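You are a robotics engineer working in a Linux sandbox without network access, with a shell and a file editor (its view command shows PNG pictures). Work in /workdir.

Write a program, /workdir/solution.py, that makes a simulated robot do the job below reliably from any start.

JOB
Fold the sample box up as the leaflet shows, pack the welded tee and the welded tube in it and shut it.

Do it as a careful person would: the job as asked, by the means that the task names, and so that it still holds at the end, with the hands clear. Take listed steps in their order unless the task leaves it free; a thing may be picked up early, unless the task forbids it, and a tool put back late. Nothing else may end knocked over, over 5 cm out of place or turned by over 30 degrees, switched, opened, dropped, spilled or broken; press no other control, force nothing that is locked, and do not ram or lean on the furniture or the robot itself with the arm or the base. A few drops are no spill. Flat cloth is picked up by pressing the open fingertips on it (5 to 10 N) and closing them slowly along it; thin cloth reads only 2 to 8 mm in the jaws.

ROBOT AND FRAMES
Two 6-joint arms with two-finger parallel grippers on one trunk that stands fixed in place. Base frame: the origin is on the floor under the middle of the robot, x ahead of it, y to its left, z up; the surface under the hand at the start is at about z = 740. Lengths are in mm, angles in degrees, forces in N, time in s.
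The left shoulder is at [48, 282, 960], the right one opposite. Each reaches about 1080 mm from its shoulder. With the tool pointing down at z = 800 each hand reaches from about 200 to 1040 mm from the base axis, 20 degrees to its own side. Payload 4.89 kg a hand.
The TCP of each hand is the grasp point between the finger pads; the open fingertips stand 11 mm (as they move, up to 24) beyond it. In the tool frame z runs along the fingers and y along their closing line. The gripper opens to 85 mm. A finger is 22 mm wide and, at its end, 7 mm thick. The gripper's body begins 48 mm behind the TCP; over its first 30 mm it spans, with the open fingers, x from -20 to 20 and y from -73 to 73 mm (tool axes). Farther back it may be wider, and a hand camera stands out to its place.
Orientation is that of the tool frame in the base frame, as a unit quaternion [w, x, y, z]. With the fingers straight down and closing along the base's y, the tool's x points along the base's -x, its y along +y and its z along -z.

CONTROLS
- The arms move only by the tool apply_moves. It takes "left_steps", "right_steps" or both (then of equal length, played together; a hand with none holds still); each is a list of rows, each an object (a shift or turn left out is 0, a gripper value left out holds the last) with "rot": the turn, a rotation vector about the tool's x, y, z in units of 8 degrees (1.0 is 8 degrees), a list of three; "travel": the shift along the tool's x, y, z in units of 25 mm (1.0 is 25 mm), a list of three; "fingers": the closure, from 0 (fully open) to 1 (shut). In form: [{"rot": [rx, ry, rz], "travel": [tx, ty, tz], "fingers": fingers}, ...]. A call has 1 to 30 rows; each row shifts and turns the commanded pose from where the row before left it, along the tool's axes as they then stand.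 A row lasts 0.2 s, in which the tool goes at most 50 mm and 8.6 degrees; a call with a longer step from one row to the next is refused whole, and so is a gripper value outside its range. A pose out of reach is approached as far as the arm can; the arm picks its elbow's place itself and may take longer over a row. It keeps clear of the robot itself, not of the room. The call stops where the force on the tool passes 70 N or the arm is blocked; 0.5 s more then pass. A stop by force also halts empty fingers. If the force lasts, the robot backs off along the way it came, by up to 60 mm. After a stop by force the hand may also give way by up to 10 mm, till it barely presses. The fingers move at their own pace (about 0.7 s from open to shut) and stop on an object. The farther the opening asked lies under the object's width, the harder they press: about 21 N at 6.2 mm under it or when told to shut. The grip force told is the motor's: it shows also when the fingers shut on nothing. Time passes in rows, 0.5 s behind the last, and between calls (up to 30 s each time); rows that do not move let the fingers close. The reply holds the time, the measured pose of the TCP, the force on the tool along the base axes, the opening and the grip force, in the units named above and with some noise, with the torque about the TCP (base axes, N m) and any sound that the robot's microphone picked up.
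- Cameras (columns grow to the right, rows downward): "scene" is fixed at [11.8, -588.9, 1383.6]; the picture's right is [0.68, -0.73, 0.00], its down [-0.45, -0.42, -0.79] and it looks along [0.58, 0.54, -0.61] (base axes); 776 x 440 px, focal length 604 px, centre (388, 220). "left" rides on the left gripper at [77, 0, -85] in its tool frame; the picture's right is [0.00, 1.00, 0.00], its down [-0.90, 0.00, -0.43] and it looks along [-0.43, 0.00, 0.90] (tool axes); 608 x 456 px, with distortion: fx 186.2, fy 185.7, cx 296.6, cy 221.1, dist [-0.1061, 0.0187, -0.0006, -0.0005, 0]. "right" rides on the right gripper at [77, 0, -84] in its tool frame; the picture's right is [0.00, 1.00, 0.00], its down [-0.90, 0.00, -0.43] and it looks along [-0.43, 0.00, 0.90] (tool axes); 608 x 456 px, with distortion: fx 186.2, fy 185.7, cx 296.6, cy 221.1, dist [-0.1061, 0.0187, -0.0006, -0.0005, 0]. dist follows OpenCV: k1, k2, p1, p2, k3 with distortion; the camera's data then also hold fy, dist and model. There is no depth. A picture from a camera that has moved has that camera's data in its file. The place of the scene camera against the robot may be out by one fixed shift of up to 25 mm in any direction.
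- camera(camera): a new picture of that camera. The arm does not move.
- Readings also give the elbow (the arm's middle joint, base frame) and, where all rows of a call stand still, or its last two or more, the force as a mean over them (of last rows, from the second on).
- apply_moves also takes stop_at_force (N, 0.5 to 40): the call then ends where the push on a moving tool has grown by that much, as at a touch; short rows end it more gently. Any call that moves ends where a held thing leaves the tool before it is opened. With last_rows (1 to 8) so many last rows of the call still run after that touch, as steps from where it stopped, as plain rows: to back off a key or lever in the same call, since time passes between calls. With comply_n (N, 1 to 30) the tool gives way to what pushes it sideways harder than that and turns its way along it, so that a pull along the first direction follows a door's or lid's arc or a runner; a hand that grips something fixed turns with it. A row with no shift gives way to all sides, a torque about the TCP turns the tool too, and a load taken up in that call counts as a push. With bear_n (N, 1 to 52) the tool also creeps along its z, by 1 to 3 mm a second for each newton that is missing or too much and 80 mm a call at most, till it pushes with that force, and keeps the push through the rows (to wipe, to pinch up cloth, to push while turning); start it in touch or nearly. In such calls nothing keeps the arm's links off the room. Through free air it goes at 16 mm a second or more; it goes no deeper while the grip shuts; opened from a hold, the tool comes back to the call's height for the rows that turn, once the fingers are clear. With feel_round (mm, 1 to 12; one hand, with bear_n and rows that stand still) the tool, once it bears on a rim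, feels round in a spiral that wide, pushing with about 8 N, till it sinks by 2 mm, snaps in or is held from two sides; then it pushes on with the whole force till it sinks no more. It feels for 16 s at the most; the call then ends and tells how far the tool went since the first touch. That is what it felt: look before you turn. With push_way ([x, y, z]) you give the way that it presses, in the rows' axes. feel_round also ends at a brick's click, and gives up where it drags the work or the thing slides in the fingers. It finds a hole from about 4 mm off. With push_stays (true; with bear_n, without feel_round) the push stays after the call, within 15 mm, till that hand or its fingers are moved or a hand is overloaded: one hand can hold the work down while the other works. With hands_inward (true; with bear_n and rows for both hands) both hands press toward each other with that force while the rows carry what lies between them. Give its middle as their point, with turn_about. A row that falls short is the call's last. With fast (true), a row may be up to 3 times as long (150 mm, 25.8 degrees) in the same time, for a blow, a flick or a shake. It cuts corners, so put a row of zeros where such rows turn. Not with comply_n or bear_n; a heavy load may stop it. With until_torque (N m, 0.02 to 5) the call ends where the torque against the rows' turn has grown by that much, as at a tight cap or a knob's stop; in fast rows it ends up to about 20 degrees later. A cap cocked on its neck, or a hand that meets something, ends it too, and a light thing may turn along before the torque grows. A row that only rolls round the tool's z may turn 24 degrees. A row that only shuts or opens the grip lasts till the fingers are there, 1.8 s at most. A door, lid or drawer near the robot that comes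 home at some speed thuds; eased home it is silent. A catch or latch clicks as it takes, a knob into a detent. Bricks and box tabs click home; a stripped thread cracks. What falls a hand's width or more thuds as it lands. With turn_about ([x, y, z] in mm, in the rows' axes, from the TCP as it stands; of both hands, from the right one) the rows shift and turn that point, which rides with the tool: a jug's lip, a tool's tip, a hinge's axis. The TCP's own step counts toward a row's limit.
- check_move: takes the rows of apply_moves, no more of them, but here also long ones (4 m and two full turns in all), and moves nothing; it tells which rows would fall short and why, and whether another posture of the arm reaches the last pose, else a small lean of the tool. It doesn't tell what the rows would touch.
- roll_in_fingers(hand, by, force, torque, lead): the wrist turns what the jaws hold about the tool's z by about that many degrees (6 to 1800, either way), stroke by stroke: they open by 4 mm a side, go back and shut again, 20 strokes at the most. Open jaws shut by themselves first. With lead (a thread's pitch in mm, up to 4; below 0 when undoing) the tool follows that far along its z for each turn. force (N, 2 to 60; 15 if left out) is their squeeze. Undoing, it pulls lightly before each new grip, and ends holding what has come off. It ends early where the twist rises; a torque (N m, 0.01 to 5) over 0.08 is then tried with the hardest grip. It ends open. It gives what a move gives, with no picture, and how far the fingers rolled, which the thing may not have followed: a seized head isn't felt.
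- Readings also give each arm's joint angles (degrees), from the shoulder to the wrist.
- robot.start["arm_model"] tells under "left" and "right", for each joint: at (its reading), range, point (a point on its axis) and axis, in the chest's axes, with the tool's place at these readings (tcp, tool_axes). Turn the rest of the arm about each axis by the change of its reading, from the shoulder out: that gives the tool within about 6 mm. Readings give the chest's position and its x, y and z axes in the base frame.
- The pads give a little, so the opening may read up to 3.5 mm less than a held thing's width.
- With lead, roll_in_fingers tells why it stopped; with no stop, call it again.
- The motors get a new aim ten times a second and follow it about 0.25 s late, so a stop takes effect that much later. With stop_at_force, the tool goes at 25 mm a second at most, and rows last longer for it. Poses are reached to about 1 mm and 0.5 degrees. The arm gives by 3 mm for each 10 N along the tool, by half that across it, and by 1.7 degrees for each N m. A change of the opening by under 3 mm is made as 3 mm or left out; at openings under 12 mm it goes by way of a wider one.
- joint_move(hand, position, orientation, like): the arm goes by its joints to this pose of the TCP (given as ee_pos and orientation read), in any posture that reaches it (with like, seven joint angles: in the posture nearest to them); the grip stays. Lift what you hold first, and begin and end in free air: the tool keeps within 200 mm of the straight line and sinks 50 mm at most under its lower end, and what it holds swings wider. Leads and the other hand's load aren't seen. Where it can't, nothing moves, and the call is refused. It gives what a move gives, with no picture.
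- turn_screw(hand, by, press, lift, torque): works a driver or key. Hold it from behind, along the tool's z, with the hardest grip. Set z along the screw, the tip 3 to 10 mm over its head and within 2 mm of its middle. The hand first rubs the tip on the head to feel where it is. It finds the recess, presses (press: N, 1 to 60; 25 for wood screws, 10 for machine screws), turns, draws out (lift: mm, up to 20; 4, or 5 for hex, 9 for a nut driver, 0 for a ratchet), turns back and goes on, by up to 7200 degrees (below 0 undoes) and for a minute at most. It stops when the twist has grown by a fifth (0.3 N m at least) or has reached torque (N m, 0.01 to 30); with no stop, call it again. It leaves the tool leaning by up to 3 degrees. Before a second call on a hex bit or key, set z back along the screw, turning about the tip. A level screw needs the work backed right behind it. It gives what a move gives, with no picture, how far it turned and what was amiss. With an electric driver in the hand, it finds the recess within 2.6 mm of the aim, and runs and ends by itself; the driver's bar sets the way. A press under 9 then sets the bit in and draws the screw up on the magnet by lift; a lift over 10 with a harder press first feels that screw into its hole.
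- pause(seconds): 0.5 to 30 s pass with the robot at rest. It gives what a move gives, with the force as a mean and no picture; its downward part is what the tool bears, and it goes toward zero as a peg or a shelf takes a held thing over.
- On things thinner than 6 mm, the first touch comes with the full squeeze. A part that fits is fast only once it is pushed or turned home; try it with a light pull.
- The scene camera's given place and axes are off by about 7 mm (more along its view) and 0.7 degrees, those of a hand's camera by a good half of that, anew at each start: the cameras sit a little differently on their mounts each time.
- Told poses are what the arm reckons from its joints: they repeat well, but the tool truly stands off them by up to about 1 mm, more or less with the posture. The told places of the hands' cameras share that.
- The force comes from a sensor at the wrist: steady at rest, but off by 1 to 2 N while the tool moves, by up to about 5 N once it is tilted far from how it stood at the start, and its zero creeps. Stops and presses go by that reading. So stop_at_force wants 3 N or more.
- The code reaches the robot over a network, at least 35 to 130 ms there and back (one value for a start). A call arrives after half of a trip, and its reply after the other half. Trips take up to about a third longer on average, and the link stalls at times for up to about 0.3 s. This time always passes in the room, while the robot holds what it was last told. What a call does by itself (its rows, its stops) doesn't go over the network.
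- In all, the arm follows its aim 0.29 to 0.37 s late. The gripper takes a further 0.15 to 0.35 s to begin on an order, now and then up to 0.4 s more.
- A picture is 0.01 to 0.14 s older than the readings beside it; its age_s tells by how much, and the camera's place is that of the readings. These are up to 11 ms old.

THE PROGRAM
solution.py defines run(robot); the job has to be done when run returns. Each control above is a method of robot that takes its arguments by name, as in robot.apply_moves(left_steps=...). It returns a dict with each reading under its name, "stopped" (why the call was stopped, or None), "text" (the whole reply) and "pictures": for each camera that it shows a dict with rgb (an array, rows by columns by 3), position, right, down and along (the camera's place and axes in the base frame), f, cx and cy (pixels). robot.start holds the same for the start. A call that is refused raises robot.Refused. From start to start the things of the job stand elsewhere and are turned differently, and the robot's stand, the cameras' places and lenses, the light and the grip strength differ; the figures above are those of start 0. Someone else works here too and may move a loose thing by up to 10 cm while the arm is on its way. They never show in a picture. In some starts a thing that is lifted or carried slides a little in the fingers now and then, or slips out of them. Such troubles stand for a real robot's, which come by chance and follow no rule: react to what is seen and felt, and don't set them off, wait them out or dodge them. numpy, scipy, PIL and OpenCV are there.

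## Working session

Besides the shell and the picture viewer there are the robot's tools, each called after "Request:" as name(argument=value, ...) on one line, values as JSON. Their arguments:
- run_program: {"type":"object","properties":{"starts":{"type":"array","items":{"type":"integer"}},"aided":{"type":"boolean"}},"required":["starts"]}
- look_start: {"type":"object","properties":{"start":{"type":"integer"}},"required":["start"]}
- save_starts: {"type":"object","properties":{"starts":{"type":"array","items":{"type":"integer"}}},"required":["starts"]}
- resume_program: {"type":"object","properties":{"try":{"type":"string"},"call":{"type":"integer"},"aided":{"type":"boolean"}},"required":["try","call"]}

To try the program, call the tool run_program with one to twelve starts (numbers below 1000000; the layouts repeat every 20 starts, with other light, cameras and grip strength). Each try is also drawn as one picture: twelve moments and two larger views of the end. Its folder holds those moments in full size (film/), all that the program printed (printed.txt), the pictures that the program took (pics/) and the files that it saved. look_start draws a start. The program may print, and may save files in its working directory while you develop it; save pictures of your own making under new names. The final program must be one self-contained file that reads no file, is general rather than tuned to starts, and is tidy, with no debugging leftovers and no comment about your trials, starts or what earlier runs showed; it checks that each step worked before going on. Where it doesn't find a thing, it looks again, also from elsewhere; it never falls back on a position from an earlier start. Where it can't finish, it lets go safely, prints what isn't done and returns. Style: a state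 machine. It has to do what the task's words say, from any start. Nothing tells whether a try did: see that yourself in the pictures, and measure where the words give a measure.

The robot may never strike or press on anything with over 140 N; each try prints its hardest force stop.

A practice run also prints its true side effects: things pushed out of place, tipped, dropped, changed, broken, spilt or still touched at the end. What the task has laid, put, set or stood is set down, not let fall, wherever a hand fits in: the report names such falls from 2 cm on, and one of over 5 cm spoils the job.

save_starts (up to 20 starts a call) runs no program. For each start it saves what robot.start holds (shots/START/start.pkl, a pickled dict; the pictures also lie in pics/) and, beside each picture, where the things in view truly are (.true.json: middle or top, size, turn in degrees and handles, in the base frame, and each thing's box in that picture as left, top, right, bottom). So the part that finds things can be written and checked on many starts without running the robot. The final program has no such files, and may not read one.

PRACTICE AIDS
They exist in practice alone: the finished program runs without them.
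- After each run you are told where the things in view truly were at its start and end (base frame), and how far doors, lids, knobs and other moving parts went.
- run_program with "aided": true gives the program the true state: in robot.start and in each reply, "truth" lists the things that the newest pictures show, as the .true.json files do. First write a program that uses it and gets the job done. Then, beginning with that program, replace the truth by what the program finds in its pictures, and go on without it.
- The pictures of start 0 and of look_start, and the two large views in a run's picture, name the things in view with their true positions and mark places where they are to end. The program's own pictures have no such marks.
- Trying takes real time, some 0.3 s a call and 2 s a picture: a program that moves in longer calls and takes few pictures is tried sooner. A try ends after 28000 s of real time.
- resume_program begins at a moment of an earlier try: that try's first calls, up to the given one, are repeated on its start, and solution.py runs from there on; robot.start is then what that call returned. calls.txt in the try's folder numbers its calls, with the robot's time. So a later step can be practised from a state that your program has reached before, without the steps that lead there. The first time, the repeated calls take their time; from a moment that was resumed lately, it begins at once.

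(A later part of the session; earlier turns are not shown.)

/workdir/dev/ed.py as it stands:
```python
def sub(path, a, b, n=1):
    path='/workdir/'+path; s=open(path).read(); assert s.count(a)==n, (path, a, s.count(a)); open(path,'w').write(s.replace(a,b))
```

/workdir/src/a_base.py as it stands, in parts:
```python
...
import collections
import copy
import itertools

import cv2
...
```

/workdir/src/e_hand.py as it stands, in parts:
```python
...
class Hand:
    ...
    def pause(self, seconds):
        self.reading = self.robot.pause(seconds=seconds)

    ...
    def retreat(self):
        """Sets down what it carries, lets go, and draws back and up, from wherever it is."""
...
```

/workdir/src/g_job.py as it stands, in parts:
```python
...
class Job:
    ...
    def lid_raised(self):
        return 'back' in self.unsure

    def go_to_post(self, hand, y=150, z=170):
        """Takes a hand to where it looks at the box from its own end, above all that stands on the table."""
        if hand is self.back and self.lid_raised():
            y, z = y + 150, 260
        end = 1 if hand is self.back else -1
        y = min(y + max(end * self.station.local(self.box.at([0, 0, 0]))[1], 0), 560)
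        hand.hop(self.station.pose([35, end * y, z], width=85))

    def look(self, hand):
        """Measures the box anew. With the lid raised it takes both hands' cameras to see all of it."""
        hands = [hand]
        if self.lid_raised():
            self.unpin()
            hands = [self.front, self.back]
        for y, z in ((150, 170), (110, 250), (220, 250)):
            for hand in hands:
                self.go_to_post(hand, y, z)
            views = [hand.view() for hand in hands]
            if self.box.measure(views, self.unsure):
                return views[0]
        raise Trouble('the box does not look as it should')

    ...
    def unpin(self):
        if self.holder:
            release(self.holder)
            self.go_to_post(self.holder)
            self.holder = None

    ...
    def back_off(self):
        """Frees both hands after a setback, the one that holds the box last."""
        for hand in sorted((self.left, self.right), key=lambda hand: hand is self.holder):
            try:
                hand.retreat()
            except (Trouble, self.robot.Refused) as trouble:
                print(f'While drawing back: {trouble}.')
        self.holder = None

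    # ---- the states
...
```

```bash
cd /workdir; ls runs | tail -20; ls runs/052*; cat dev/b.sh; cat dev/spy.py
```

```text
050_start109
050_start110
050_start117
050_start118
050_start119
051_start100
051_start102
051_start104
051_start118
051_start119
052_start201
052_start205
052_start207
052_start208
052_start211
052_start212
052_start213
052_start214
052_start215
052_start216
runs/052_start201:
calls.txt
film
film.png
pics
printed.txt
solution.py

runs/052_start205:
calls.txt
film
film.png
pics
printed.txt
solution.py

runs/052_start207:
calls.txt
film
film.png
pics
printed.txt
solution.py

runs/052_start208:
calls.txt
film
film.png
pics
printed.txt
solution.py

runs/052_start211:
calls.txt
film
film.png
pics
printed.txt
solution.py

runs/052_start212:
calls.txt
film
film.png
pics
printed.txt
solution.py

runs/052_start213:
calls.txt
film
film.png
pics
printed.txt
solution.py

runs/052_start214:
calls.txt
film
film.png
pics
printed.txt
solution.py

runs/052_start215:
calls.txt
film
film.png
pics
printed.txt
solution.py

runs/052_start216:
calls.txt
film
film.png
pics
printed.txt
solution.py
#!/bin/bash
# b.sh            -> tidy solution; b.sh dbg ['python line'] -> with the spy
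cd /workdir; cat src/*.py > solution.py
if [ -n "$1" ]; then echo -e "\n$2" >> solution.py; cat dev/spy.py >> solution.py; fi
python3 -m py_compile solution.py


# ---------------------------------------------------------------- development aids
import sys, os, time, pickle, json, traceback
LOG = open('log.txt', 'w'); BRIEF = open('brief.txt', 'w')
def log(*a):
    print(*a, file=LOG); LOG.flush()
def brief(*a):
    log(*a); print(*a, file=BRIEF); BRIEF.flush()
MINE = {'left side': 'side-', 'right side': 'side+', 'front wall': 'front', 'back wall': 'back', 'wall top': 'top', 'inner wall': 'inner', 'lid': 'lid', 'lid flap': 'flap',
        'left lid wing': 'wing-', 'right lid wing': 'wing+', 'left front ear': 'front ear-', 'right front ear': 'front ear+', 'left back ear': 'back ear-', 'right back ear': 'back ear+'}
def short(n): return n.replace('front ear', 'fe').replace('back ear', 'be')
class D:
    n = int(os.environ.get('N0', 0)); T = {}; shown = {}; job = None; looks = []; t = 0; last = {}; qs = []
def fmt(v): return ' '.join('%.0f' % x for x in v)
def true_state():
    if 'sample box' not in D.T: return {}
    t = D.T['sample box']; flip = abs(t['yaw']) > 90
    s = {'x': t['centre'][0], 'y': t['centre'][1], 'yaw': wrap(t['yaw'], 180)}
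    for n, m in MINE.items():
        if n in D.T: s[m.translate(str.maketrans('+-', '-+')) if flip else m] = D.T[n]['now']
    return s
def truth_line(r):
    T = {t['name'].replace('sample box ', ''): t for t in r.get('truth') or []}
    D.T.update(T); out = []
    for n, v in true_state().items():
        if n in PANELS and abs(v - D.shown.get(n, 0)) > 1.5: out.append('%s=%.0f' % (short(n), v)); D.shown[n] = v
    for n in ('sample box', 'welded tee', 'welded tube'):
        if n in T:
            t = T[n]; v = '%s@%d,%d,%d/%d/%d' % ({'sample box': ''}.get(n, n[7:]), *t['centre'], t['yaw'], t['tilt'])
            if D.shown.get(n) != v: out.append(v); D.shown[n] = v
    return ' '.join(out)
class Spy:
    def __init__(self, robot):
        self._r = robot; self.start = robot.start; self.Refused = robot.Refused
        brief('start', truth_line(robot.start))
    def __getattr__(self, name):
        f = getattr(self._r, name)
        def call(**kw):
            r = f(**kw); D.n += 1; s = truth_line(r)
            if name == 'apply_moves':
                D.t = r['t']
                extra = [l[:70] for l in r['text'].split('\n') if not l.startswith(('left', 'right', 't:', 'chest', 'hardest', 'stops so'))]
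                h = 'left' if 'left_steps' in kw else 'right'; o = 'left' if h == 'right' else 'right'
                p = np.array(r[h + '_ee_pos']); R = Rotation.from_quat(np.roll(r[h + '_orientation'], -1)).as_matrix()
                p = p + R @ [0, 0, finger_reach(r[h + '_gripper_width'])]
                F, G = np.array(r[h + '_wrist_force']), np.array(r[o + '_wrist_force'])
                if D.job and D.job.box:
                    b = D.job.box; p = b.local(p); F = F @ b.axes(); G = G @ b.axes()
                who = [x.name for x in traceback.extract_stack()[:-1] if x.filename == traceback.extract_stack()[-1].filename and x.name not in ('play', 'move', 'run', 'wrapped', 'tidy_run')][-2:]
                odd = [e for e in extra if 'stop_at_force' not in kw and 'bear_n' not in kw and 'held' not in e or 'heard' in e or 'held' in e and 'release' not in who or 'reach' in e] or np.linalg.norm(F) > 55
                (brief if odd else log)('#%d %.0fs %s %s tip %s F %s w%.0f oF %s | %s %s' % (D.n, r['t'], '.'.join(who), h[0], fmt(p), fmt(F), r[h + '_gripper_width'], fmt(G), s, extra or ''))
            elif name == 'camera':
                for p in r['pictures'].values(): p['n'] = D.n; p['name'] = kw['camera']
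                if s: log('#%d cam %s | %s' % (D.n, kw['camera'], s))
            else:
                log('#%d %s | %s' % (D.n, name, s))
            return r
        return call
def spy_on(cls, name, before=None, after=None):
    f = getattr(cls, name)
    def wrapped(self, *a, **k):
        c = before(self, *a) if before else None
        r = f(self, *a, **k)
        if after: after(self, r, c, *a)
        return r
    setattr(cls, name, wrapped)
def after_refine(box, q, c, *a): D.q = q; D.qs.append(q)
def after_measure(box, ok, before, views, creases, *a):
    T = true_state(); s = box.state
    D.looks.append(dict(pics=[(v.picture['n'], (v.picture['name'], list(v.picture['position']), v.picture['age_s']), v.mount.copy()) for v in views], before=before, after=dict(s), truth=T, creases=creases, ok=ok, side=box.lid_side, held=bool(D.job.holder)))
    pickle.dump(D.looks, open('looks.pkl', 'wb'))
    err = ' '.join('%s%+.1f' % (k, s[k] - T[k]) for k in ('x', 'y', 'yaw') if T)
    ang = ' '.join('%s=%.0f%s' % (short(k), s[k], '(%.0f)' % T[k] if k in T else '') for k in PANELS
                   if k in creases or 'ear' not in k and abs(s[k] - T.get(k, s[k])) > 7)
    brief('#%d %.0fs look %s q%.2f%s %s,%s/%.1f %s %s' % (D.n, D.t, ''.join('F' if v.picture['name'] == D.job.front.name else 'B' for v in views), max(D.qs), '' if ok else ' FAIL', round(s['x']), round(s['y']), s['yaw'], err, ang))
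def before_measure(box, *a):
    D.qs = []; return dict(box.state)
def after_part(job, p, c, hand, name, *a):
    p = job.parts[name]
    t = D.T.get('welded ' + name)
    brief('#%d part %s m%.2f %s%s' % (D.n, name, p.match, fmt(p.state.values()), ' err ' + fmt([p.state['x'] - t['centre'][0], p.state['y'] - t['centre'][1], wrap(p.state['yaw'] - t['yaw'], 180)]) if t else ''))
def before_state(name):
    def f(job):
        D.job = job; brief('== %s #%d %.0fs' % (name, D.n, D.t))
        keep = {k: v for k, v in job.__dict__.items() if k in ('box', 'station', 'parts', 'unsure')}
        plain = lambda v: {k: plain(x) for k, x in v.items()} if isinstance(v, dict) else ('obj', type(v).__name__, v.__dict__) if hasattr(v, '__dict__') else v
        pickle.dump(dict(state=name, keep=plain(keep), holder=job.holder and job.holder.name, hands={h.name: (h.p, h.R, h.mount) for h in (job.left, job.right)}), open('at_%d.pkl' % D.n, 'wb'))
        D.visits = getattr(D, 'visits', []) + [name]
        if name in globals().get('STOP', ()) or D.visits.count(name) > globals().get('LIMIT', 9): raise SystemExit
    return f
def restore(job, path):
    d = pickle.load(open(path, 'rb')); D.n = int(path.split('_')[-1][:-4])
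    def back(v):
        if isinstance(v, dict): return {k: back(x) for k, x in v.items()}
        if isinstance(v, tuple) and v[0] == 'obj':
            o = globals()[v[1]].__new__(globals()[v[1]]); o.__dict__.update(v[2]); return o
        return v
    job.__dict__.update(back(d['keep']))
    for h in (job.left, job.right): h.p, h.R, h.mount = d['hands'][h.name]
    job.front, job.back = (job.left, job.right)[::-job.box.lid_side]; job.holder = d['holder'] and getattr(job, d['holder'])
    return d['state']
spy_on(Box, 'refine', None, after_refine)
spy_on(Part, 'fit', lambda p, *a: dict(p.state), lambda p, r, c, view, *a: a or brief('#%d pregrip m%.2f moved %s' % (D.n, p.match, fmt(np.subtract(list(p.state.values()), list(c.values()))))))
spy_on(Box, 'measure', before_measure, after_measure)
spy_on(Job, 'find_part', None, after_part)
for _n in ('survey', 'clear', 'sides', 'back_ears', 'front_ears', 'front_wall', 'inner_wall', 'back_wall', 'wings', 'flap', 'pack', 'shut', 'check'):
    if hasattr(Job, _n): spy_on(Job, _n, before_state(_n))
spy_on(Job, 'survey', None, lambda job, *a: brief('station', fmt([job.station.state[k] for k in ('x', 'y')]), '%.1f' % job.station.state['yaw'], 'q%.2f' % D.q, job.left.mount.round(1), job.right.mount.round(1)))
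_init = Trouble.__init__
def _noted(self, *a):
    _init(self, *a); brief('#%d TROUBLE %s' % (D.n, a[0]))
Trouble.__init__ = _noted
if globals().get('RESUME'):
    Job.survey = lambda job: restore(job, RESUME)
tidy_run = run
def run(robot):
    try:
        tidy_run(Spy(robot))
    except SystemExit:
        pass
    except Exception:
        brief(traceback.format_exc()[-500:] if not isinstance(sys.exc_info()[1], Trouble) else 'gave up')
    brief('end #%d %.0fs' % (D.n, D.t), ' '.join('%s=%.0f' % (short(k), v) for k, v in true_state().items()))
```

```bash
cd /workdir; cat runs/052_start205/printed.txt; echo; tail -60 runs/052_start205/calls.txt | cut -c1-220; wc -l runs/052_start205/calls.txt
```

```text
Could not bend the lid's flap in: the right hand does not get to its place.
While drawing back: the right hand does not get to its place.
Could not bend the lid's flap in: the right hand does not get to its place.
While drawing back: the right hand does not get to its place.
Could not bend the lid's flap in: the right hand does not get to its place.
While drawing back: the right hand does not get to its place.
Could not bend the lid's flap in: the right hand does not get to its place.
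Could not bend the lid's flap in: the right hand does not get to its place.
Could not bend the lid's flap in: the right hand does not get to its place.
Not done: bend the lid's flap in; pack the tee and the tube; shut the lid.

381 964.8 s apply_moves
382 967.4 s apply_moves
383 972.9 s apply_moves
384 974.5 s pause
385 977.5 s apply_moves
386 979.7 s apply_moves
387 981.8 s apply_moves
388 983.5 s apply_moves
389 985.1 s apply_moves
390 986.5 s apply_moves
391 989.6 s apply_moves
392 990.6 s apply_moves
393 991.6 s apply_moves
394 992.7 s pause
395 995.8 s apply_moves
396 996.7 s apply_moves
397 997.7 s apply_moves
398 998.8 s pause
399 1000.9 s apply_moves
400 1001.9 s apply_moves
401 1002.9 s apply_moves
402 1003.8 s apply_moves
403 1005.0 s apply_moves
404 1005.9 s apply_moves
405 1006.9 s apply_moves
406 1008.0 s pause
407 1010.4 s apply_moves
408 1011.5 s pause
409 1013.6 s apply_moves
410 1014.6 s apply_moves
411 1015.5 s apply_moves
412 1016.7 s apply_moves
413 1017.8 s apply_moves
414 1019.2 s apply_moves
415 1020.2 s apply_moves
416 1021.3 s pause
417 1022.3 s pause
418 1024.5 s apply_moves
419 1025.5 s apply_moves
420 1026.4 s apply_moves
421 1027.4 s apply_moves
422 1028.5 s apply_moves
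423 1029.7 s apply_moves
424 1030.7 s apply_moves
425 1031.8 s pause
426 1032.9 s pause
427 1035.0 s apply_moves
428 1036.0 s apply_moves
429 1037.2 s apply_moves
430 1038.2 s apply_moves
431 1039.1 s apply_moves
432 1040.2 s pause
433 1041.3 s pause
434 1042.5 s apply_moves
435 1043.4 s apply_moves
436 1044.4 s apply_moves
437 1045.5 s pause
438 1046.5 s pause
439 1047.6 s pause
440 1048.7 s pause
440 runs/052_start205/calls.txt
```

```bash
cd /workdir; cat runs/052_start212/printed.txt; echo; tail -40 runs/052_start212/calls.txt | cut -c1-220; wc -l runs/052_start212/calls.txt
```

```text
Could not make room for the folding: the left hand was stopped (stopped in row 27 (left hand): the held thing left the tool; the commanded pose is now the measured one).
Could not make room for the folding: the right hand does not get to its place.
While drawing back: the left hand does not get to its place.
Could not make room for the folding: the right hand does not get to its place.
While drawing back: the left hand does not get to its place.
Could not make room for the folding: the right hand does not get to its place.
While drawing back: the left hand does not get to its place.
Could not make room for the folding: the right hand does not get to its place.
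While drawing back: the left hand does not get to its place.
Could not make room for the folding: the right hand does not get to its place.
While drawing back: the left hand does not get to its place.
While drawing back: the left hand does not get to its place.
Not done: make room for the folding; stand the side walls up; turn the back ears in; turn the front ears in; stand the front wall up; roll the inner wall over and lock it; stand the back wall and the lid up; bend the lid's wings in; bend the lid's flap in; pack the tee and the tube; shut the lid.

64 108.4 s apply_moves
65 109.4 s apply_moves
66 110.3 s apply_moves
67 111.2 s apply_moves
68 112.1 s apply_moves
69 113.2 s pause
70 114.3 s apply_moves
71 115.2 s apply_moves
72 116.1 s apply_moves
73 117.1 s pause
74 119.2 s apply_moves
75 120.2 s apply_moves
76 121.0 s apply_moves
77 122.0 s apply_moves
78 122.9 s apply_moves
79 123.9 s pause
80 125.0 s apply_moves
81 125.9 s apply_moves
82 126.8 s apply_moves
83 127.9 s pause
84 128.8 s apply_moves
85 129.7 s apply_moves
86 130.6 s apply_moves
87 131.6 s apply_moves
88 132.6 s pause
89 133.7 s apply_moves
90 134.6 s apply_moves
91 135.5 s apply_moves
92 136.6 s pause
93 137.5 s apply_moves
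94 138.4 s apply_moves
95 139.3 s apply_moves
96 140.2 s apply_moves
97 141.3 s pause
98 142.3 s pause
99 143.2 s apply_moves
100 144.2 s apply_moves
101 145.1 s apply_moves
102 146.0 s apply_moves
103 147.0 s pause
103 runs/052_start212/calls.txt
```

```bash
cd /workdir; cp solution.py tmp/solution_052.py; cat > solution.py <<'E'
import numpy as np
def run(robot):
    print(robot.start['text'])
    r=robot.pause(seconds=0.5)
    print(r['text'])
E
ls runs/052_start205/pics | tail -5; ls runs/052_start205/film
```

```text
426_left.png
427_right.json
427_right.png
428_left.json
428_left.png
00_0s.png
01_33s.png
02_71s.png
03_110s.png
04_162s.png
05_231s.png
06_335s.png
07_478s.png
08_657s.png
09_783s.png
10_923s.png
11_1049s.png
```

Request:
resume_program(try="052_start205", call=392, aided=true)

```text
start 205: the program ran to its end; ended at 992 s after 1 calls; force stops 0; side effects: none; picture: runs/053_start205/film.png
truly, at the start (base frame, mm): sample box middle [491.0, -98.0, 741.0], turned 26.0 degrees; welded tee middle [601.0, -388.0, 750.0], turned 39.0 degrees; sample box inside top [490.0, -97.0, 743.0], turned 26.0 degrees; welded tube middle [509.0, 312.0, 750.0], turned 152.0 degrees; sample box right lid wing middle [493.0, 137.0, 741.0], turned to 0.0 degrees (shut 90.0, open 0.0); sample box right back ear middle [549.0, 48.0, 741.0], turned to 0.0 degrees (shut 90.0, open 0.0); sample box inner wall middle [562.0, -243.0, 741.0], turned to -0.0 degrees (shut 90.0, open 0.0); sample box lid middle [400.0, 88.0, 741.0], turned to 0.0 degrees (shut 90.0, open 0.0); sample box wall top middle [550.0, -219.0, 741.0], turned to -0.0 degrees (shut 90.0, open 0.0); sample box lid flap middle [357.0, 175.0, 741.0], turned to 0.0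 degrees (shut 90.0, open 0.0); sample box back wall middle [444.0, -3.0, 741.0], turned to -0.0 degrees (shut 90.0, open 0.0); sample box front wall middle [538.0, -194.0, 741.0], turned to -0.0 degrees (shut 90.0, open 0.0); sample box right side middle [595.0, -47.0, 741.0], turned to 0.0 degrees (shut 90.0, open 0.0); sample box left front ear middle [434.0, -246.0, 741.0], turned to -0.0 degrees (shut 90.0, open 0.0); sample box right front ear middle [642.0, -144.0, 741.0], turned to -0.0 degrees (shut 90.0, open 0.0); sample box left lid wing middle [303.0, 44.0, 741.0], turned to 0.0 degrees (shut 90.0, open 0.0)
truly, at the end (base frame, mm): sample box middle [527.0, -36.0, 741.0], turned 0.0 degrees; welded tee middle [601.0, -388.0, 750.0], turned 39.0 degrees; sample box inside top [527.0, -35.0, 743.0], turned 0.0 degrees; welded tube middle [429.0, -394.0, 750.0], turned 180.0 degrees; sample box lid flap middle [528.0, 111.0, 937.0], turned to 52.7 degrees (shut 90.0, open 0.0); sample box wall top middle [527.0, -115.0, 791.0], turned to 87.5 degrees (shut 90.0, open 0.0); sample box lid middle [528.0, 103.0, 848.0], turned to 33.3 degrees (shut 90.0, open 0.0); sample box front wall middle [527.0, -118.0, 766.0], turned to 89.4 degrees (shut 90.0, open 0.0); sample box inner wall middle [527.0, -111.0, 767.0], turned to 91.6 degrees (shut 90.0, open 0.0); sample box left lid wing middle [445.0, 86.0, 856.0], turned to 103.2 degrees (shut 90.0, open 0.0); sample box right lid wing middle [610.0, 86.0, 856.0], turned to 103.3 degrees (shut 90.0, open 0.0); sample box right front ear middle [590.0, -115.0, 766.0], turned to 89.6 degrees (shut 90.0, open 0.0); sample box left front ear middle [464.0, -114.0, 766.0], turned to 89.6 degrees (shut 90.0, open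 0.0); sample box right side middle [619.0, -37.0, 766.0], turned to 89.1 degrees (shut 90.0, open 0.0); sample box left side middle [435.0, -36.0, 766.0], turned to 89.1 degrees (shut 90.0, open 0.0); sample box back wall middle [528.0, 64.0, 758.0], turned to 41.2 degrees (shut 90.0, open 0.0)
truly, parts that move: sample box right lid wing turns from 90 (shut) to 0 (open) degrees: 0 at the start, 0 to 172 on the way, 103.3 at the end; sample box right back ear turns from 90 (shut) to 0 (open) degrees: 0 at the start, -66.7 to 158.1 on the way, 85.2 at the end; sample box inner wall turns from 90 (shut) to 0 (open) degrees: -0 at the start, -3.2 to 109.1 on the way, 91.6 at the end; sample box lid turns from 90 (shut) to 0 (open) degrees: 0 at the start, -0.3 to 69.8 on the way, 33.3 at the end; sample box wall top turns from 90 (shut) to 0 (open) degrees: -0 at the start, -0 to 97.3 on the way, 87.5 at the end; sample box lid flap turns from 90 (shut) to 0 (open) degrees: 0 at the start, -4 to 98.4 on the way, 52.7 at the end; sample box back wall turns from 90 (shut) to 0 (open) degrees: -0 at the start, -0 to 89.9 on the way, 41.2 at the end; sample box front wall turns from 90 (shut) to 0 (open) degrees: -0 at the start, -0.3 to 90.6 on the way, 89.4 at the end
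t: 990.6
left_ee_pos: [527.8, 62.8, 994.2]
left_orientation: [0.0, 0.002, 0.941, 0.34]
left_wrist_force: [0.0, 0.4, 0.4]
left_wrist_torque: [-0.08, 0.02, -0.01]
left_gripper_width: 30.0
left_grasp_force: 0.1
left_joint angles: [36.4, 29.9, 0.0, 75.4, 79.2, 121.0, 43.6]
left_elbow: [226.0, 288.0, 1327.9]
right_ee_pos: [545.7, -147.4, 920.7]
right_orientation: [0.066, -0.241, 0.966, 0.065]
right_wrist_force: [0.4, 0.9, -0.7]
right_wrist_torque: [-0.1, 0.08, 0.0]
right_gripper_width: 85.2
right_grasp_force: 0.0
right_joint angles: [11.9, 11.5, 0.0, 114.6, 133.4, 82.2, -15.7]
right_elbow: [142.0, -395.9, 1375.9]
right hand out of reach, approached as far as the arm can: row 1 (row 1: the arm would meet the other arm; short by 8.0 mm and 6.0 degrees)
right joints allow a turn about the tool's z of: [190.0, 0.0]
chest position: [0.0, 0.0, 959.9]
chest axes: [[1.0, 0.0, 0.0], [0.0, 1.0, 0.0], [0.0, 0.0, 1.0]]
t: 991.7
left_ee_pos: [527.7, 62.8, 994.2]
left_orientation: [0.0, 0.002, 0.941, 0.34]
left_wrist_force: [-0.1, 0.8, 0.0]
left_mean force: [-0.01, 0.57, 0.25]
left_wrist_torque: [-0.1, 0.01, -0.03]
left_gripper_width: 30.0
left_grasp_force: 0.1
left_joint angles: [36.4, 29.9, 0.0, 75.4, 79.2, 121.0, 43.6]
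left_elbow: [226.0, 288.0, 1327.9]
right_ee_pos: [545.7, -147.3, 920.8]
right_orientation: [0.066, -0.241, 0.966, 0.065]
right_wrist_force: [0.3, 1.3, -0.6]
right_mean force: [0.41, 1.32, -0.74]
right_wrist_torque: [-0.18, 0.07, -0.02]
right_gripper_width: 85.2
right_grasp_force: 0.0
right_joint angles: [11.9, 11.5, 0.0, 114.6, 133.4, 82.2, -15.7]
right_elbow: [142.0, -395.9, 1375.9]
chest position: [0.0, 0.0, 959.9]
chest axes: [[1.0, 0.0, 0.0], [0.0, 1.0, 0.0], [0.0, 0.0, 1.0]]
```

```bash
cd /workdir; cp -r src tmp/src_052; cat dev/ed.py; PYTHONPATH=dev python3 - <<'E'
from ed import sub
sub('src/g_job.py', '''        if self.lid_raised():
            self.unpin()
            hands = [self.front, self.back]
''', '''        if self.lid_raised():
            self.go_to_post(self.back)
            self.unpin()
            hands = [self.back, self.front]
''')
sub('src/g_job.py', "                return views[0]\n", "                return views[-1]\n")
sub('src/g_job.py', '''        """Frees both hands after a setback, the one that holds the box last."""
        for hand in sorted((self.left, self.right), key=lambda hand: hand is self.holder):
            try:
                hand.retreat()
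            except (Trouble, self.robot.Refused) as trouble:
                print(f'While drawing back: {trouble}.')
        self.holder = None
''', '''        """Frees the hands after a setback, the holder last, and takes each to its end, the one farther across first."""
        hands = self.left, self.right
        steps = [hand.retreat for hand in sorted(hands, key=lambda hand: hand is self.holder)]
        if self.station:
            steps += [functools.partial(self.go_to_post, hand, 300, 260)
                      for hand in sorted(hands, key=lambda hand: hand.side * hand.p[1])]
        for step in steps:
            try:
                step()
            except (Trouble, self.robot.Refused) as trouble:
                print(f'While drawing back: {trouble}.')
        self.holder = None
''')
sub('src/a_base.py', "import copy\n", "import copy\nimport functools\n")
E
dev/b.sh dbg ""; cat dev/r.sh
```

```text
def sub(path, a, b, n=1):
    path='/workdir/'+path; s=open(path).read(); assert s.count(a)==n, (path, a, s.count(a)); open(path,'w').write(s.replace(a,b))
#!/bin/bash
# r.sh [pattern]: brief logs of the last batch of runs
cd /workdir; n=$(ls runs | tail -1 | cut -d_ -f1)
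for d in runs/${n}_*; do echo "---- $d"; grep -E "${1:-.}" $d/brief.txt | cut -c1-${W:-200} | tail -${T:-70}; done
```

Request:
run_program(starts=[212,205,207,213,214], aided=true)

```text
start 212: the program ran to its end; ended at 1063 s after 431 calls; force stops 0; side effects: none; picture: runs/054_start212/film.png
truly, at the start (base frame, mm): sample box middle [526.0, 20.0, 741.0], turned -11.0 degrees; welded tee middle [722.0, -265.0, 750.0], turned -47.0 degrees; sample box inside top [527.0, 21.0, 743.0], turned -11.0 degrees; welded tube middle [486.0, 440.0, 750.0], turned -65.0 degrees; sample box lid flap middle [585.0, 318.0, 741.0], turned to 0.0 degrees (shut 90.0, open 0.0); sample box right lid wing middle [671.0, 206.0, 741.0], turned to 0.0 degrees (shut 90.0, open 0.0); sample box lid middle [566.0, 223.0, 741.0], turned to 0.0 degrees (shut 90.0, open 0.0); sample box right front ear middle [620.0, -108.0, 741.0], turned to -0.0 degrees (shut 90.0, open 0.0); sample box inner wall middle [495.0, -139.0, 741.0], turned to 0.0 degrees (shut 90.0, open 0.0); sample box wall top middle [501.0, -112.0, 741.0], turned to -0.0 degrees (shut 90.0, open 0.0); sample box left lid wing middle [463.0, 246.0, 741.0], turned to 0.0 degrees (shut 90.0, open 0.0); sample box front wall middle [506.0, -85.0, 741.0], turned to -0.0 degrees (shut 90.0, open 0.0); sample box right side middle [640.0, -3.0, 741.0], turned to 0.0 degrees (shut 90.0, open 0.0); sample box right back ear middle [661.0, 101.0, 741.0], turned to 0.0 degrees (shut 90.0, open 0.0); sample box back wall middle [547.0, 124.0, 741.0], turned to -0.0 degrees (shut 90.0, open 0.0); leaflet middle [816.0, 38.0, 873.0], turned -93.0 degrees
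truly, at the end (base frame, mm): sample box middle [524.0, 3.0, 741.0], turned -2.0 degrees; sample box inside top [524.0, 5.0, 743.0], turned -2.0 degrees; sample box wall top middle [521.0, -75.0, 791.0], turned to 85.4 degrees (shut 90.0, open 0.0); sample box front wall middle [521.0, -79.0, 766.0], turned to 89.4 degrees (shut 90.0, open 0.0); sample box inner wall middle [521.0, -71.0, 767.0], turned to 93.8 degrees (shut 90.0, open 0.0); sample box lid flap middle [521.0, -67.0, 767.0], turned to 85.9 degrees (shut 90.0, open 0.0); sample box lid middle [525.0, 10.0, 789.0], turned to 93.8 degrees (shut 90.0, open 0.0); sample box right side middle [616.0, -1.0, 766.0], turned to 89.5 degrees (shut 90.0, open 0.0); sample box left lid wing middle [442.0, 11.0, 770.0], turned to 102.7 degrees (shut 90.0, open 0.0); sample box left side middle [433.0, 7.0, 766.0], turned to 89.5 degrees (shut 90.0, open 0.0); sample box back wall middle [528.0, 86.0, 766.0], turned to 87.6 degrees (shut 90.0, open 0.0); leaflet middle [816.0, 38.0, 873.0], turned -93.0 degrees; yellow plug middle [543.0, 626.0, 748.0], turned -90.0 degrees
truly, parts that move: sample box lid flap turns from 90 (shut) to 0 (open) degrees: 0 at the start, -6.2 to 104.6 on the way, 85.9 at the end; sample box right lid wing turns from 90 (shut) to 0 (open) degrees: 0 at the start, 0 to 172 on the way, 102.6 at the end; sample box lid turns from 90 (shut) to 0 (open) degrees: 0 at the start, -0.3 to 93.8 on the way, 93.8 at the end; sample box right front ear turns from 90 (shut) to 0 (open) degrees: -0 at the start, -64.9 to 154.6 on the way, 89.6 at the end; sample box inner wall turns from 90 (shut) to 0 (open) degrees: 0 at the start, -4.9 to 110.4 on the way, 93.8 at the end; sample box wall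 top turns from 90 (shut) to 0 (open) degrees: -0 at the start, -0 to 98.1 on the way, 85.4 at the end; sample box left lid wing turns from 90 (shut) to 0 (open) degrees: 0 at the start, -0.2 to 172 on the way, 102.7 at the end; sample box front wall turns from 90 (shut) to 0 (open) degrees: -0 at the start, -0.2 to 90.7 on the way, 89.4 at the end
The box is folded, packed and shut.

start 205: the program ran to its end; ended at 1221 s after 506 calls; force stops 0; side effects: none; picture: runs/054_start205/film.png
truly, at the start (base frame, mm): sample box middle [491.0, -98.0, 741.0], turned 26.0 degrees; welded tee middle [601.0, -388.0, 750.0], turned 39.0 degrees; sample box inside top [490.0, -97.0, 743.0], turned 26.0 degrees; welded tube middle [509.0, 312.0, 750.0], turned 152.0 degrees; sample box right lid wing middle [493.0, 137.0, 741.0], turned to 0.0 degrees (shut 90.0, open 0.0); sample box right back ear middle [549.0, 48.0, 741.0], turned to 0.0 degrees (shut 90.0, open 0.0); sample box inner wall middle [562.0, -243.0, 741.0], turned to -0.0 degrees (shut 90.0, open 0.0); sample box lid middle [400.0, 88.0, 741.0], turned to 0.0 degrees (shut 90.0, open 0.0); sample box wall top middle [550.0, -219.0, 741.0], turned to -0.0 degrees (shut 90.0, open 0.0); sample box lid flap middle [357.0, 175.0, 741.0], turned to 0.0 degrees (shut 90.0, open 0.0); sample box back wall middle [444.0, -3.0, 741.0], turned to -0.0 degrees (shut 90.0, open 0.0); sample box front wall middle [538.0, -194.0, 741.0], turned to -0.0 degrees (shut 90.0, open 0.0); sample box right side middle [595.0, -47.0, 741.0], turned to 0.0 degrees (shut 90.0, open 0.0); sample box left front ear middle [434.0, -246.0, 741.0], turned to -0.0 degrees (shut 90.0, open 0.0); sample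 box right front ear middle [642.0, -144.0, 741.0], turned to -0.0 degrees (shut 90.0, open 0.0); sample box left lid wing middle [303.0, 44.0, 741.0], turned to 0.0 degrees (shut 90.0, open 0.0)
truly, at the end (base frame, mm): sample box inside top [528.0, -28.0, 743.0], turned 0.0 degrees; sample box wall top middle [528.0, -108.0, 791.0], turned to 89.4 degrees (shut 90.0, open 0.0); sample box front wall middle [528.0, -112.0, 766.0], turned to 89.4 degrees (shut 90.0, open 0.0); sample box inner wall middle [528.0, -105.0, 766.0], turned to 89.7 degrees (shut 90.0, open 0.0); sample box lid flap middle [528.0, -100.0, 767.0], turned to 85.9 degrees (shut 90.0, open 0.0); sample box lid middle [528.0, -23.0, 789.0], turned to 93.8 degrees (shut 90.0, open 0.0); sample box right side middle [620.0, -30.0, 766.0], turned to 89.5 degrees (shut 90.0, open 0.0); sample box left lid wing middle [445.0, -25.0, 770.0], turned to 102.5 degrees (shut 90.0, open 0.0); sample box left side middle [436.0, -29.0, 766.0], turned to 89.5 degrees (shut 90.0, open 0.0); sample box back wall middle [529.0, 53.0, 766.0], turned to 87.6 degrees (shut 90.0, open 0.0); leaflet middle [822.0, -89.0, 873.0], turned -91.0 degrees; yellow plug middle [543.0, 576.0, 748.0], turned -90.0 degrees
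truly, parts that move: sample box right lid wing turns from 90 (shut) to 0 (open) degrees: 0 at the start, 0 to 172 on the way, 102.6 at the end; sample box right back ear turns from 90 (shut) to 0 (open) degrees: 0 at the start, -63.6 to 158.1 on the way, 89.4 at the end; sample box inner wall turns from 90 (shut) to 0 (open) degrees: -0 at the start, -5 to 109.9 on the way, 89.7 at the end; sample box lid turns from 90 (shut) to 0 (open) degrees: 0 at the start, -0.3 to 93.8 on the way, 93.8 at the end; sample box wall top turns from 90 (shut) to 0 (open) degrees: -0 at the start, -0 to 98.5 on the way, 89.4 at the end; sample box lid flap turns from 90 (shut) to 0 (open) degrees: 0 at the start, -1.5 to 103.1 on the way, 85.9 at the end; sample box back wall turns from 90 (shut) to 0 (open) degrees: -0 at the start, -0 to 89.3 on the way, 87.6 at the end; sample box front wall turns from 90 (shut) to 0 (open) degrees: -0 at the start, -0.2 to 90.5 on the way, 89.4 at the end
Could not stand the front wall up: the edge of the inner did not come off the table.
Could not pack the tee and the tube: the tube is no longer where it was seen.
The box is folded, packed and shut.

start 207: the program ran to its end; ended at 1126 s after 468 calls; force stops 0; side effects: none; picture: runs/054_start207/film.png
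truly, at the start (base frame, mm): sample box middle [576.0, -132.0, 741.0], turned 7.0 degrees; welded tee middle [535.0, -410.0, 750.0], turned 77.0 degrees; sample box inside top [576.0, -130.0, 743.0], turned 7.0 degrees; welded tube middle [510.0, 354.0, 750.0], turned -9.0 degrees; sample box right lid wing middle [654.0, 90.0, 741.0], turned to 0.0 degrees (shut 90.0, open 0.0); sample box lid flap middle [537.0, 170.0, 741.0], turned to 0.0 degrees (shut 90.0, open 0.0); sample box lid middle [549.0, 74.0, 741.0], turned to 0.0 degrees (shut 90.0, open 0.0); sample box left front ear middle [474.0, -253.0, 741.0], turned to -0.0 degrees (shut 90.0, open 0.0); leaflet middle [821.0, -49.0, 873.0], turned -89.0 degrees; sample box right back ear middle [677.0, -12.0, 741.0], turned to 0.0 degrees (shut 90.0, open 0.0); sample box inner wall middle [596.0, -292.0, 741.0], turned to 0.0 degrees (shut 90.0, open 0.0); sample box wall top middle [593.0, -265.0, 741.0], turned to -0.0 degrees (shut 90.0, open 0.0); sample box front wall middle [589.0, -237.0, 741.0], turned to -0.0 degrees (shut 90.0, open 0.0); sample box back wall middle [562.0, -26.0, 741.0], turned to -0.0 degrees (shut 90.0, open 0.0); sample box left lid wing middle [444.0, 64.0, 741.0], turned to 0.0 degrees (shut 90.0, open 0.0); sample box left side middle [460.0, -146.0, 741.0], turned to 0.0 degrees (shut 90.0, open 0.0)
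truly, at the end (base frame, mm): sample box middle [527.0, -34.0, 741.0], turned -2.0 degrees; sample box inside top [528.0, -32.0, 743.0], turned -2.0 degrees; sample box wall top middle [525.0, -112.0, 791.0], turned to 89.1 degrees (shut 90.0, open 0.0); sample box front wall middle [525.0, -116.0, 766.0], turned to 89.4 degrees (shut 90.0, open 0.0); sample box inner wall middle [525.0, -109.0, 767.0], turned to 90.1 degrees (shut 90.0, open 0.0); sample box lid flap middle [526.0, -104.0, 767.0], turned to 86.1 degrees (shut 90.0, open 0.0); sample box lid middle [528.0, -27.0, 789.0], turned to 93.6 degrees (shut 90.0, open 0.0); sample box right side middle [619.0, -36.0, 766.0], turned to 89.4 degrees (shut 90.0, open 0.0); sample box left lid wing middle [444.0, -27.0, 770.0], turned to 99.2 degrees (shut 90.0, open 0.0); sample box left side middle [436.0, -31.0, 766.0], turned to 89.4 degrees (shut 90.0, open 0.0); sample box back wall middle [530.0, 49.0, 766.0], turned to 87.6 degrees (shut 90.0, open 0.0); leaflet middle [821.0, -49.0, 873.0], turned -89.0 degrees; yellow plug middle [543.0, 577.0, 748.0], turned -90.0 degrees
truly, parts that move: sample box right lid wing turns from 90 (shut) to 0 (open) degrees: 0 at the start, -0.3 to 172 on the way, 102.4 at the end; sample box lid flap turns from 90 (shut) to 0 (open) degrees: 0 at the start, -2.5 to 98.7 on the way, 86.1 at the end; sample box lid turns from 90 (shut) to 0 (open) degrees: 0 at the start, -0.3 to 93.6 on the way, 93.6 at the end; sample box left front ear turns from 90 (shut) to 0 (open) degrees: -0 at the start, -70.6 to 158.1 on the way, 89.6 at the end; sample box right back ear turns from 90 (shut) to 0 (open) degrees: 0 at the start, -68 to 157.6 on the way, 89.4 at the end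; sample box inner wall turns from 90 (shut) to 0 (open) degrees: 0 at the start, -2.5 to 108.6 on the way, 90.1 at the end; sample box wall top turns from 90 (shut) to 0 (open) degrees: -0 at the start, -0 to 98.1 on the way, 89.1 at the end; sample box front wall turns from 90 (shut) to 0 (open) degrees: -0 at the start, -0.2 to 90.3 on the way, 89.4 at the end
The box is folded, packed and shut.

start 213: the program ran to its end; ended at 1245 s after 534 calls; force stops 0; side effects: none; picture: runs/054_start213/film.png
truly, at the start (base frame, mm): sample box middle [442.0, -124.0, 741.0], turned 21.0 degrees; welded tee middle [348.0, -379.0, 750.0], turned 144.0 degrees; sample box inside top [441.0, -123.0, 743.0], turned 21.0 degrees; welded tube middle [345.0, 311.0, 750.0], turned -29.0 degrees; sample box right lid wing middle [464.0, 110.0, 741.0], turned to 0.0 degrees (shut 90.0, open 0.0); sample box right back ear middle [512.0, 16.0, 741.0], turned to 0.0 degrees (shut 90.0, open 0.0); leaflet middle [716.0, -146.0, 873.0], turned -87.0 degrees; sample box right side middle [550.0, -82.0, 741.0], turned to 0.0 degrees (shut 90.0, open 0.0); sample box inner wall middle [501.0, -275.0, 741.0], turned to 0.0 degrees (shut 90.0, open 0.0); sample box lid middle [367.0, 69.0, 741.0], turned to 0.0 degrees (shut 90.0, open 0.0); sample box right front ear middle [589.0, -182.0, 741.0], turned to -0.0 degrees (shut 90.0, open 0.0); sample box back wall middle [403.0, -25.0, 741.0], turned to -0.0 degrees (shut 90.0, open 0.0); sample box wall top middle [491.0, -249.0, 741.0], turned to -0.0 degrees (shut 90.0, open 0.0); sample box lid flap middle [332.0, 159.0, 741.0], turned to 0.0 degrees (shut 90.0, open 0.0); sample box front wall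 middle [481.0, -223.0, 741.0], turned to -0.0 degrees (shut 90.0, open 0.0); sample box left front ear middle [373.0, -267.0, 741.0], turned to -0.0 degrees (shut 90.0, open 0.0)
truly, at the end (base frame, mm): sample box inside top [425.0, -33.0, 743.0], turned -1.0 degrees; sample box wall top middle [424.0, -114.0, 791.0], turned to 88.9 degrees (shut 90.0, open 0.0); sample box front wall middle [424.0, -117.0, 766.0], turned to 89.4 degrees (shut 90.0, open 0.0); sample box inner wall middle [424.0, -110.0, 767.0], turned to 90.2 degrees (shut 90.0, open 0.0); sample box lid flap middle [424.0, -105.0, 767.0], turned to 86.1 degrees (shut 90.0, open 0.0); sample box lid middle [425.0, -28.0, 789.0], turned to 93.7 degrees (shut 90.0, open 0.0); sample box right side middle [517.0, -37.0, 766.0], turned to 89.5 degrees (shut 90.0, open 0.0); sample box left lid wing middle [342.0, -29.0, 770.0], turned to 102.5 degrees (shut 90.0, open 0.0); sample box left side middle [333.0, -33.0, 766.0], turned to 89.5 degrees (shut 90.0, open 0.0); leaflet middle [716.0, -146.0, 873.0], turned -87.0 degrees; sample box back wall middle [426.0, 48.0, 766.0], turned to 87.6 degrees (shut 90.0, open 0.0); yellow plug middle [443.0, 576.0, 748.0], turned -90.0 degrees
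truly, parts that move: sample box right lid wing turns from 90 (shut) to 0 (open) degrees: 0 at the start, 0 to 172 on the way, 102.7 at the end; sample box right back ear turns from 90 (shut) to 0 (open) degrees: 0 at the start, -67.8 to 158.1 on the way, 89.4 at the end; sample box right side turns from 90 (shut) to 0 (open) degrees: 0 at the start, 0 to 157.5 on the way, 89.5 at the end; sample box inner wall turns from 90 (shut) to 0 (open) degrees: 0 at the start, -5.5 to 108.7 on the way, 90.2 at the end; sample box lid turns from 90 (shut) to 0 (open) degrees: 0 at the start, -0.3 to 93.7 on the way, 93.7 at the end; sample box right front ear turns from 90 (shut) to 0 (open) degrees: -0 at the start, -67.8 to 156.5 on the way, 89.6 at the end; sample box back wall turns from 90 (shut) to 0 (open) degrees: -0 at the start, -0 to 90.5 on the way, 87.6 at the end; sample box wall top turns from 90 (shut) to 0 (open) degrees: -0 at the start, -0 to 98.1 on the way, 88.9 at the end
Could not make room for the folding: the right hand was stopped (stopped in row 4 (right hand): the held thing left the tool; the commanded pose is now the measured one).
Could not pack the tee and the tube: the right hand was stopped (stopped in row 12 (right hand): the held thing left the tool; the commanded pose is now the measured one).
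The box is folded, packed and shut.

start 214: the program ran to its end; ended at 1138 s after 487 calls; force stops 0; side effects: none; picture: runs/054_start214/film.png
truly, at the start (base frame, mm): sample box middle [598.0, -42.0, 741.0], turned 161.0 degrees; welded tee middle [597.0, -433.0, 750.0], turned 0.0 degrees; sample box inside top [597.0, -44.0, 743.0], turned 161.0 degrees; welded tube middle [607.0, 269.0, 750.0], turned 127.0 degrees; sample box left lid wing middle [631.0, -275.0, 741.0], turned to 0.0 degrees (shut 90.0, open 0.0); sample box inner wall middle [649.0, 111.0, 741.0], turned to 0.0 degrees (shut 90.0, open 0.0); sample box left back ear middle [674.0, -179.0, 741.0], turned to 0.0 degrees (shut 90.0, open 0.0); sample box wall top middle [641.0, 85.0, 741.0], turned to -0.0 degrees (shut 90.0, open 0.0); sample box front wall middle [632.0, 59.0, 741.0], turned to -0.0 degrees (shut 90.0, open 0.0); sample box lid middle [532.0, -239.0, 741.0], turned to 0.0 degrees (shut 90.0, open 0.0); sample box lid flap middle [501.0, -330.0, 741.0], turned to 0.0 degrees (shut 90.0, open 0.0); sample box right front ear middle [522.0, 97.0, 741.0], turned to -0.0 degrees (shut 90.0, open 0.0); sample box left front ear middle [742.0, 23.0, 741.0], turned to -0.0 degrees (shut 90.0, open 0.0); sample box back wall middle [564.0, -143.0, 741.0], turned to -0.0 degrees (shut 90.0, open 0.0); leaflet middle [880.0, -72.0, 873.0], turned -91.0 degrees; sample box left side middle [708.0, -79.0, 741.0], turned to 0.0 degrees (shut 90.0, open 0.0)
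truly, at the end (base frame, mm): sample box middle [583.0, -1.0, 741.0], turned 178.0 degrees; sample box inside top [583.0, -3.0, 743.0], turned 178.0 degrees; sample box wall top middle [586.0, 77.0, 791.0], turned to 87.9 degrees (shut 90.0, open 0.0); sample box front wall middle [586.0, 81.0, 766.0], turned to 89.4 degrees (shut 90.0, open 0.0); sample box inner wall middle [586.0, 73.0, 767.0], turned to 91.2 degrees (shut 90.0, open 0.0); sample box lid flap middle [585.0, 69.0, 767.0], turned to 86.0 degrees (shut 90.0, open 0.0); sample box lid middle [582.0, -8.0, 789.0], turned to 93.7 degrees (shut 90.0, open 0.0); sample box left side middle [674.0, -5.0, 766.0], turned to 89.5 degrees (shut 90.0, open 0.0); sample box right lid wing middle [500.0, -2.0, 770.0], turned to 102.6 degrees (shut 90.0, open 0.0); sample box right side middle [491.0, 2.0, 766.0], turned to 89.6 degrees (shut 90.0, open 0.0); sample box back wall middle [579.0, -84.0, 766.0], turned to 87.6 degrees (shut 90.0, open 0.0); sample box right back ear middle [515.0, -77.0, 766.0], turned to 89.4 degrees (shut 90.0, open 0.0); leaflet middle [880.0, -72.0, 873.0], turned -91.0 degrees
truly, parts that move: sample box left lid wing turns from 90 (shut) to 0 (open) degrees: 0 at the start, 0 to 172 on the way, 102.5 at the end; sample box inner wall turns from 90 (shut) to 0 (open) degrees: 0 at the start, -3.2 to 109.2 on the way, 91.2 at the end; sample box left back ear turns from 90 (shut) to 0 (open) degrees: 0 at the start, -66.4 to 156.6 on the way, 89.4 at the end; sample box wall top turns from 90 (shut) to 0 (open) degrees: -0 at the start, -0 to 97.8 on the way, 87.9 at the end; sample box front wall turns from 90 (shut) to 0 (open) degrees: -0 at the start, -0.2 to 90.5 on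 the way, 89.4 at the end; sample box lid turns from 90 (shut) to 0 (open) degrees: 0 at the start, -0.3 to 93.7 on the way, 93.7 at the end; sample box lid flap turns from 90 (shut) to 0 (open) degrees: 0 at the start, -4.3 to 99.5 on the way, 86 at the end; sample box right front ear turns from 90 (shut) to 0 (open) degrees: -0 at the start, -68.6 to 157.1 on the way, 89.6 at the end
Could not pack the tee and the tube: the left hand was stopped (stopped in row 5 (left hand): the held thing left the tool; the commanded pose is now the measured one).
Could not pack the tee and the tube: the left hand was stopped (stopped in row 9 (left hand): the held thing left the tool; the commanded pose is now the measured one).
The box is folded, packed and shut.
```

```bash
cd /workdir; awk '/== front_wall/,/== inner_wall/' runs/054_start205/log.txt | cut -c1-170 | head -60
```

```text
== front_wall #225 534s
#226 536s scoop.fly r tip 0 -196 8 F 0 0 0 w0 oF -4 0 40 |  
#227 539s scoop.touch r tip -0 -196 -0 F 0 0 -0 w0 oF -4 0 40 |  ['stopped in row 8 (right hand): the force on the tool changed by as muc']
#228 540s fold.scoop r tip 0 -190 -0 F -0 -1 1 w0 oF -5 -0 40 |  
#229 542s scoop.bear r tip 0 -188 -0 F -2 -15 2 w0 oF -5 1 41 |  
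#230 547s scoop.bear r tip 0 -101 37 F 1 1 -0 w0 oF -5 2 41 |  
#231 pause | 
#232 552s fold.scoop r tip 0 -116 37 F 1 1 -0 w0 oF -5 2 42 |  
#233 554s scoop.fly r tip 1 -117 117 F 1 1 0 w0 oF -4 2 41 |  
#234 556s hop.fly r tip 31 -151 170 F 1 1 -0 w85 oF -5 2 41 |  
#235 556s look F q0.93 523,-34/0.3 x+1.0 y-0.6 yaw+0.3 top=3(0) inner=-0(0)
#235 TROUBLE the edge of the inner did not come off the table
#236 pause | 
#237 560s back_off.retreat r tip 30 -152 220 F -0 1 -0 w85 oF -5 1 41 |  
#238 560s retreat.fly r tip 30 -152 229 F 0 1 -1 w85 oF -5 2 42 |  
#239 pause | 
#240 563s back_off.retreat l tip -0 36 22 F -1 0 -0 w68 oF 0 1 -0 | @521,-26,741/0/0 ['stopped in row 6 (left hand): the held thing left the tool; the comman']
#241 565s back_off.retreat l tip 0 43 49 F -1 0 -1 w68 oF 0 1 -0 |  
#242 567s retreat.fly l tip 0 43 170 F -1 1 -1 w68 oF 0 1 -1 |  
#243 571s hop.fly l tip 32 303 261 F -1 -0 0 w85 oF 0 1 -0 |  
#244 574s hop.fly r tip 28 -300 260 F 0 1 0 w85 oF -1 -1 0 |  
== front_wall #244 574s
#245 577s hop.fly r tip 29 -150 170 F 1 0 -0 w85 oF -1 0 0 |  
#246 577s look F q0.90 522,-27/0.1 x+1.0 y-1.2 yaw+0.1 top=3(0) inner=-0(0)
#247 582s hop.fly l tip 32 150 172 F -1 0 0 w85 oF 1 -0 0 |  
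#248 583s hop.fly l tip 32 150 170 F -0 0 0 w85 oF 1 -0 -0 |  
#249 583s look B q0.96 523,-25/0.3 x+1.6 y+0.8 yaw+0.3 top=3(0) inner=-4(0)
#250 585s hop.fly r tip 29 -155 170 F 0 -0 -0 w85 oF -0 0 0 |  
#251 589s hold.fly l tip 0 16 71 F -1 0 0 w68 oF 1 -0 -0 |  
#252 592s hold.touch l tip 1 16 9 F -1 1 1 w68 oF 0 -0 0 |  ['stopped in row 14 (left hand): the force on the tool changed by as muc']
#253 595s hold.bear l tip 2 15 8 F -6 -1 36 w71 oF 0 -0 -0 |  
#254 595s look F q0.92 522,-27/0.1 x+1.2 y-1.5 yaw+0.1 top=4(0) inner=-2(0)
#255 597s scoop.fly r tip -2 -197 8 F 0 1 -0 w0 oF -6 -1 41 |  
#256 598s scoop.fly r tip 0 -197 8 F 0 1 0 w0 oF -6 -1 41 |  
#257 600s scoop.touch r tip 1 -197 -0 F 0 1 0 w0 oF -6 -0 41 | @522,-26,741/0/0 ['stopped in row 8 (right hand): the force on the tool changed by as muc']
#258 602s fold.scoop r tip 0 -190 -0 F 0 -0 1 w0 oF -6 -1 41 |  
#259 604s scoop.bear r tip -0 -188 -0 F 1 -17 1 w0 oF -6 1 41 |  
#260 609s scoop.bear r tip 0 -172 37 F 0 -9 2 w0 oF -6 3 41 | top=31 inner=15 @522,-25,741/0/0 
#261 pause | top=36 inner=22
#262 614s fold.scoop r tip -0 -187 37 F 0 2 -1 w0 oF -6 3 41 | top=16 inner=6 
#263 617s scoop.fly r tip 1 -188 116 F 0 0 -1 w0 oF -6 3 41 |  
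#264 618s hop.fly r tip 32 -153 169 F -0 0 -1 w85 oF -6 2 41 |  
#265 618s look F q0.86 523,-25/0.1 x+0.8 y-0.5 yaw+0.1 top=19(16) inner=3(6)
#266 622s raise_front.fly r tip 1 -186 21 F 1 3 1 w40 oF -6 3 41 |  
#267 624s slip_in.touch r tip 0 -151 21 F 2 2 1 w41 oF -6 2 40 |  
#268 626s fold.raise_front r tip 1 -148 21 F 1 9 1 w3 oF -6 2 40 | front=3 top=28 inner=18 
#269 630s fold.raise_front r tip 1 -127 59 F -1 3 -4 w3 oF -6 2 41 | front=44 top=19 inner=7 
#270 634s fold.raise_front r tip 1 -82 76 F -1 -3 -1 w3 oF -6 2 40 | front=88 top=7 inner=-4 fe-=89 fe+=89 
#271 pause | @523,-25,741/0/0
#272 642s fold.raise_front r tip 1 -81 75 F 1 -1 -0 w25 oF -6 2 41 | front=75 top=18 inner=2 fe+=87 
#273 644s fold.raise_front r tip 1 -122 64 F 1 2 0 w25 oF -5 2 40 | front=49 fe-=84 fe+=83 
#274 645s raise_front.fly r tip 1 -137 111 F 0 2 -0 w25 oF -5 2 41 |  
#275 647s hop.fly r tip 32 -155 169 F -0 0 -1 w85 oF -5 1 41 |  
#276 648s hop.fly r tip 30 -155 170 F 1 0 -1 w85 oF -5 1 40 |  
#277 648s look F q0.90 524,-25/0.1 x+0.6 y-0.4 yaw+0.1 front=49(49) top=16(17) inner=4(2)
== inner_wall #277 648s
```

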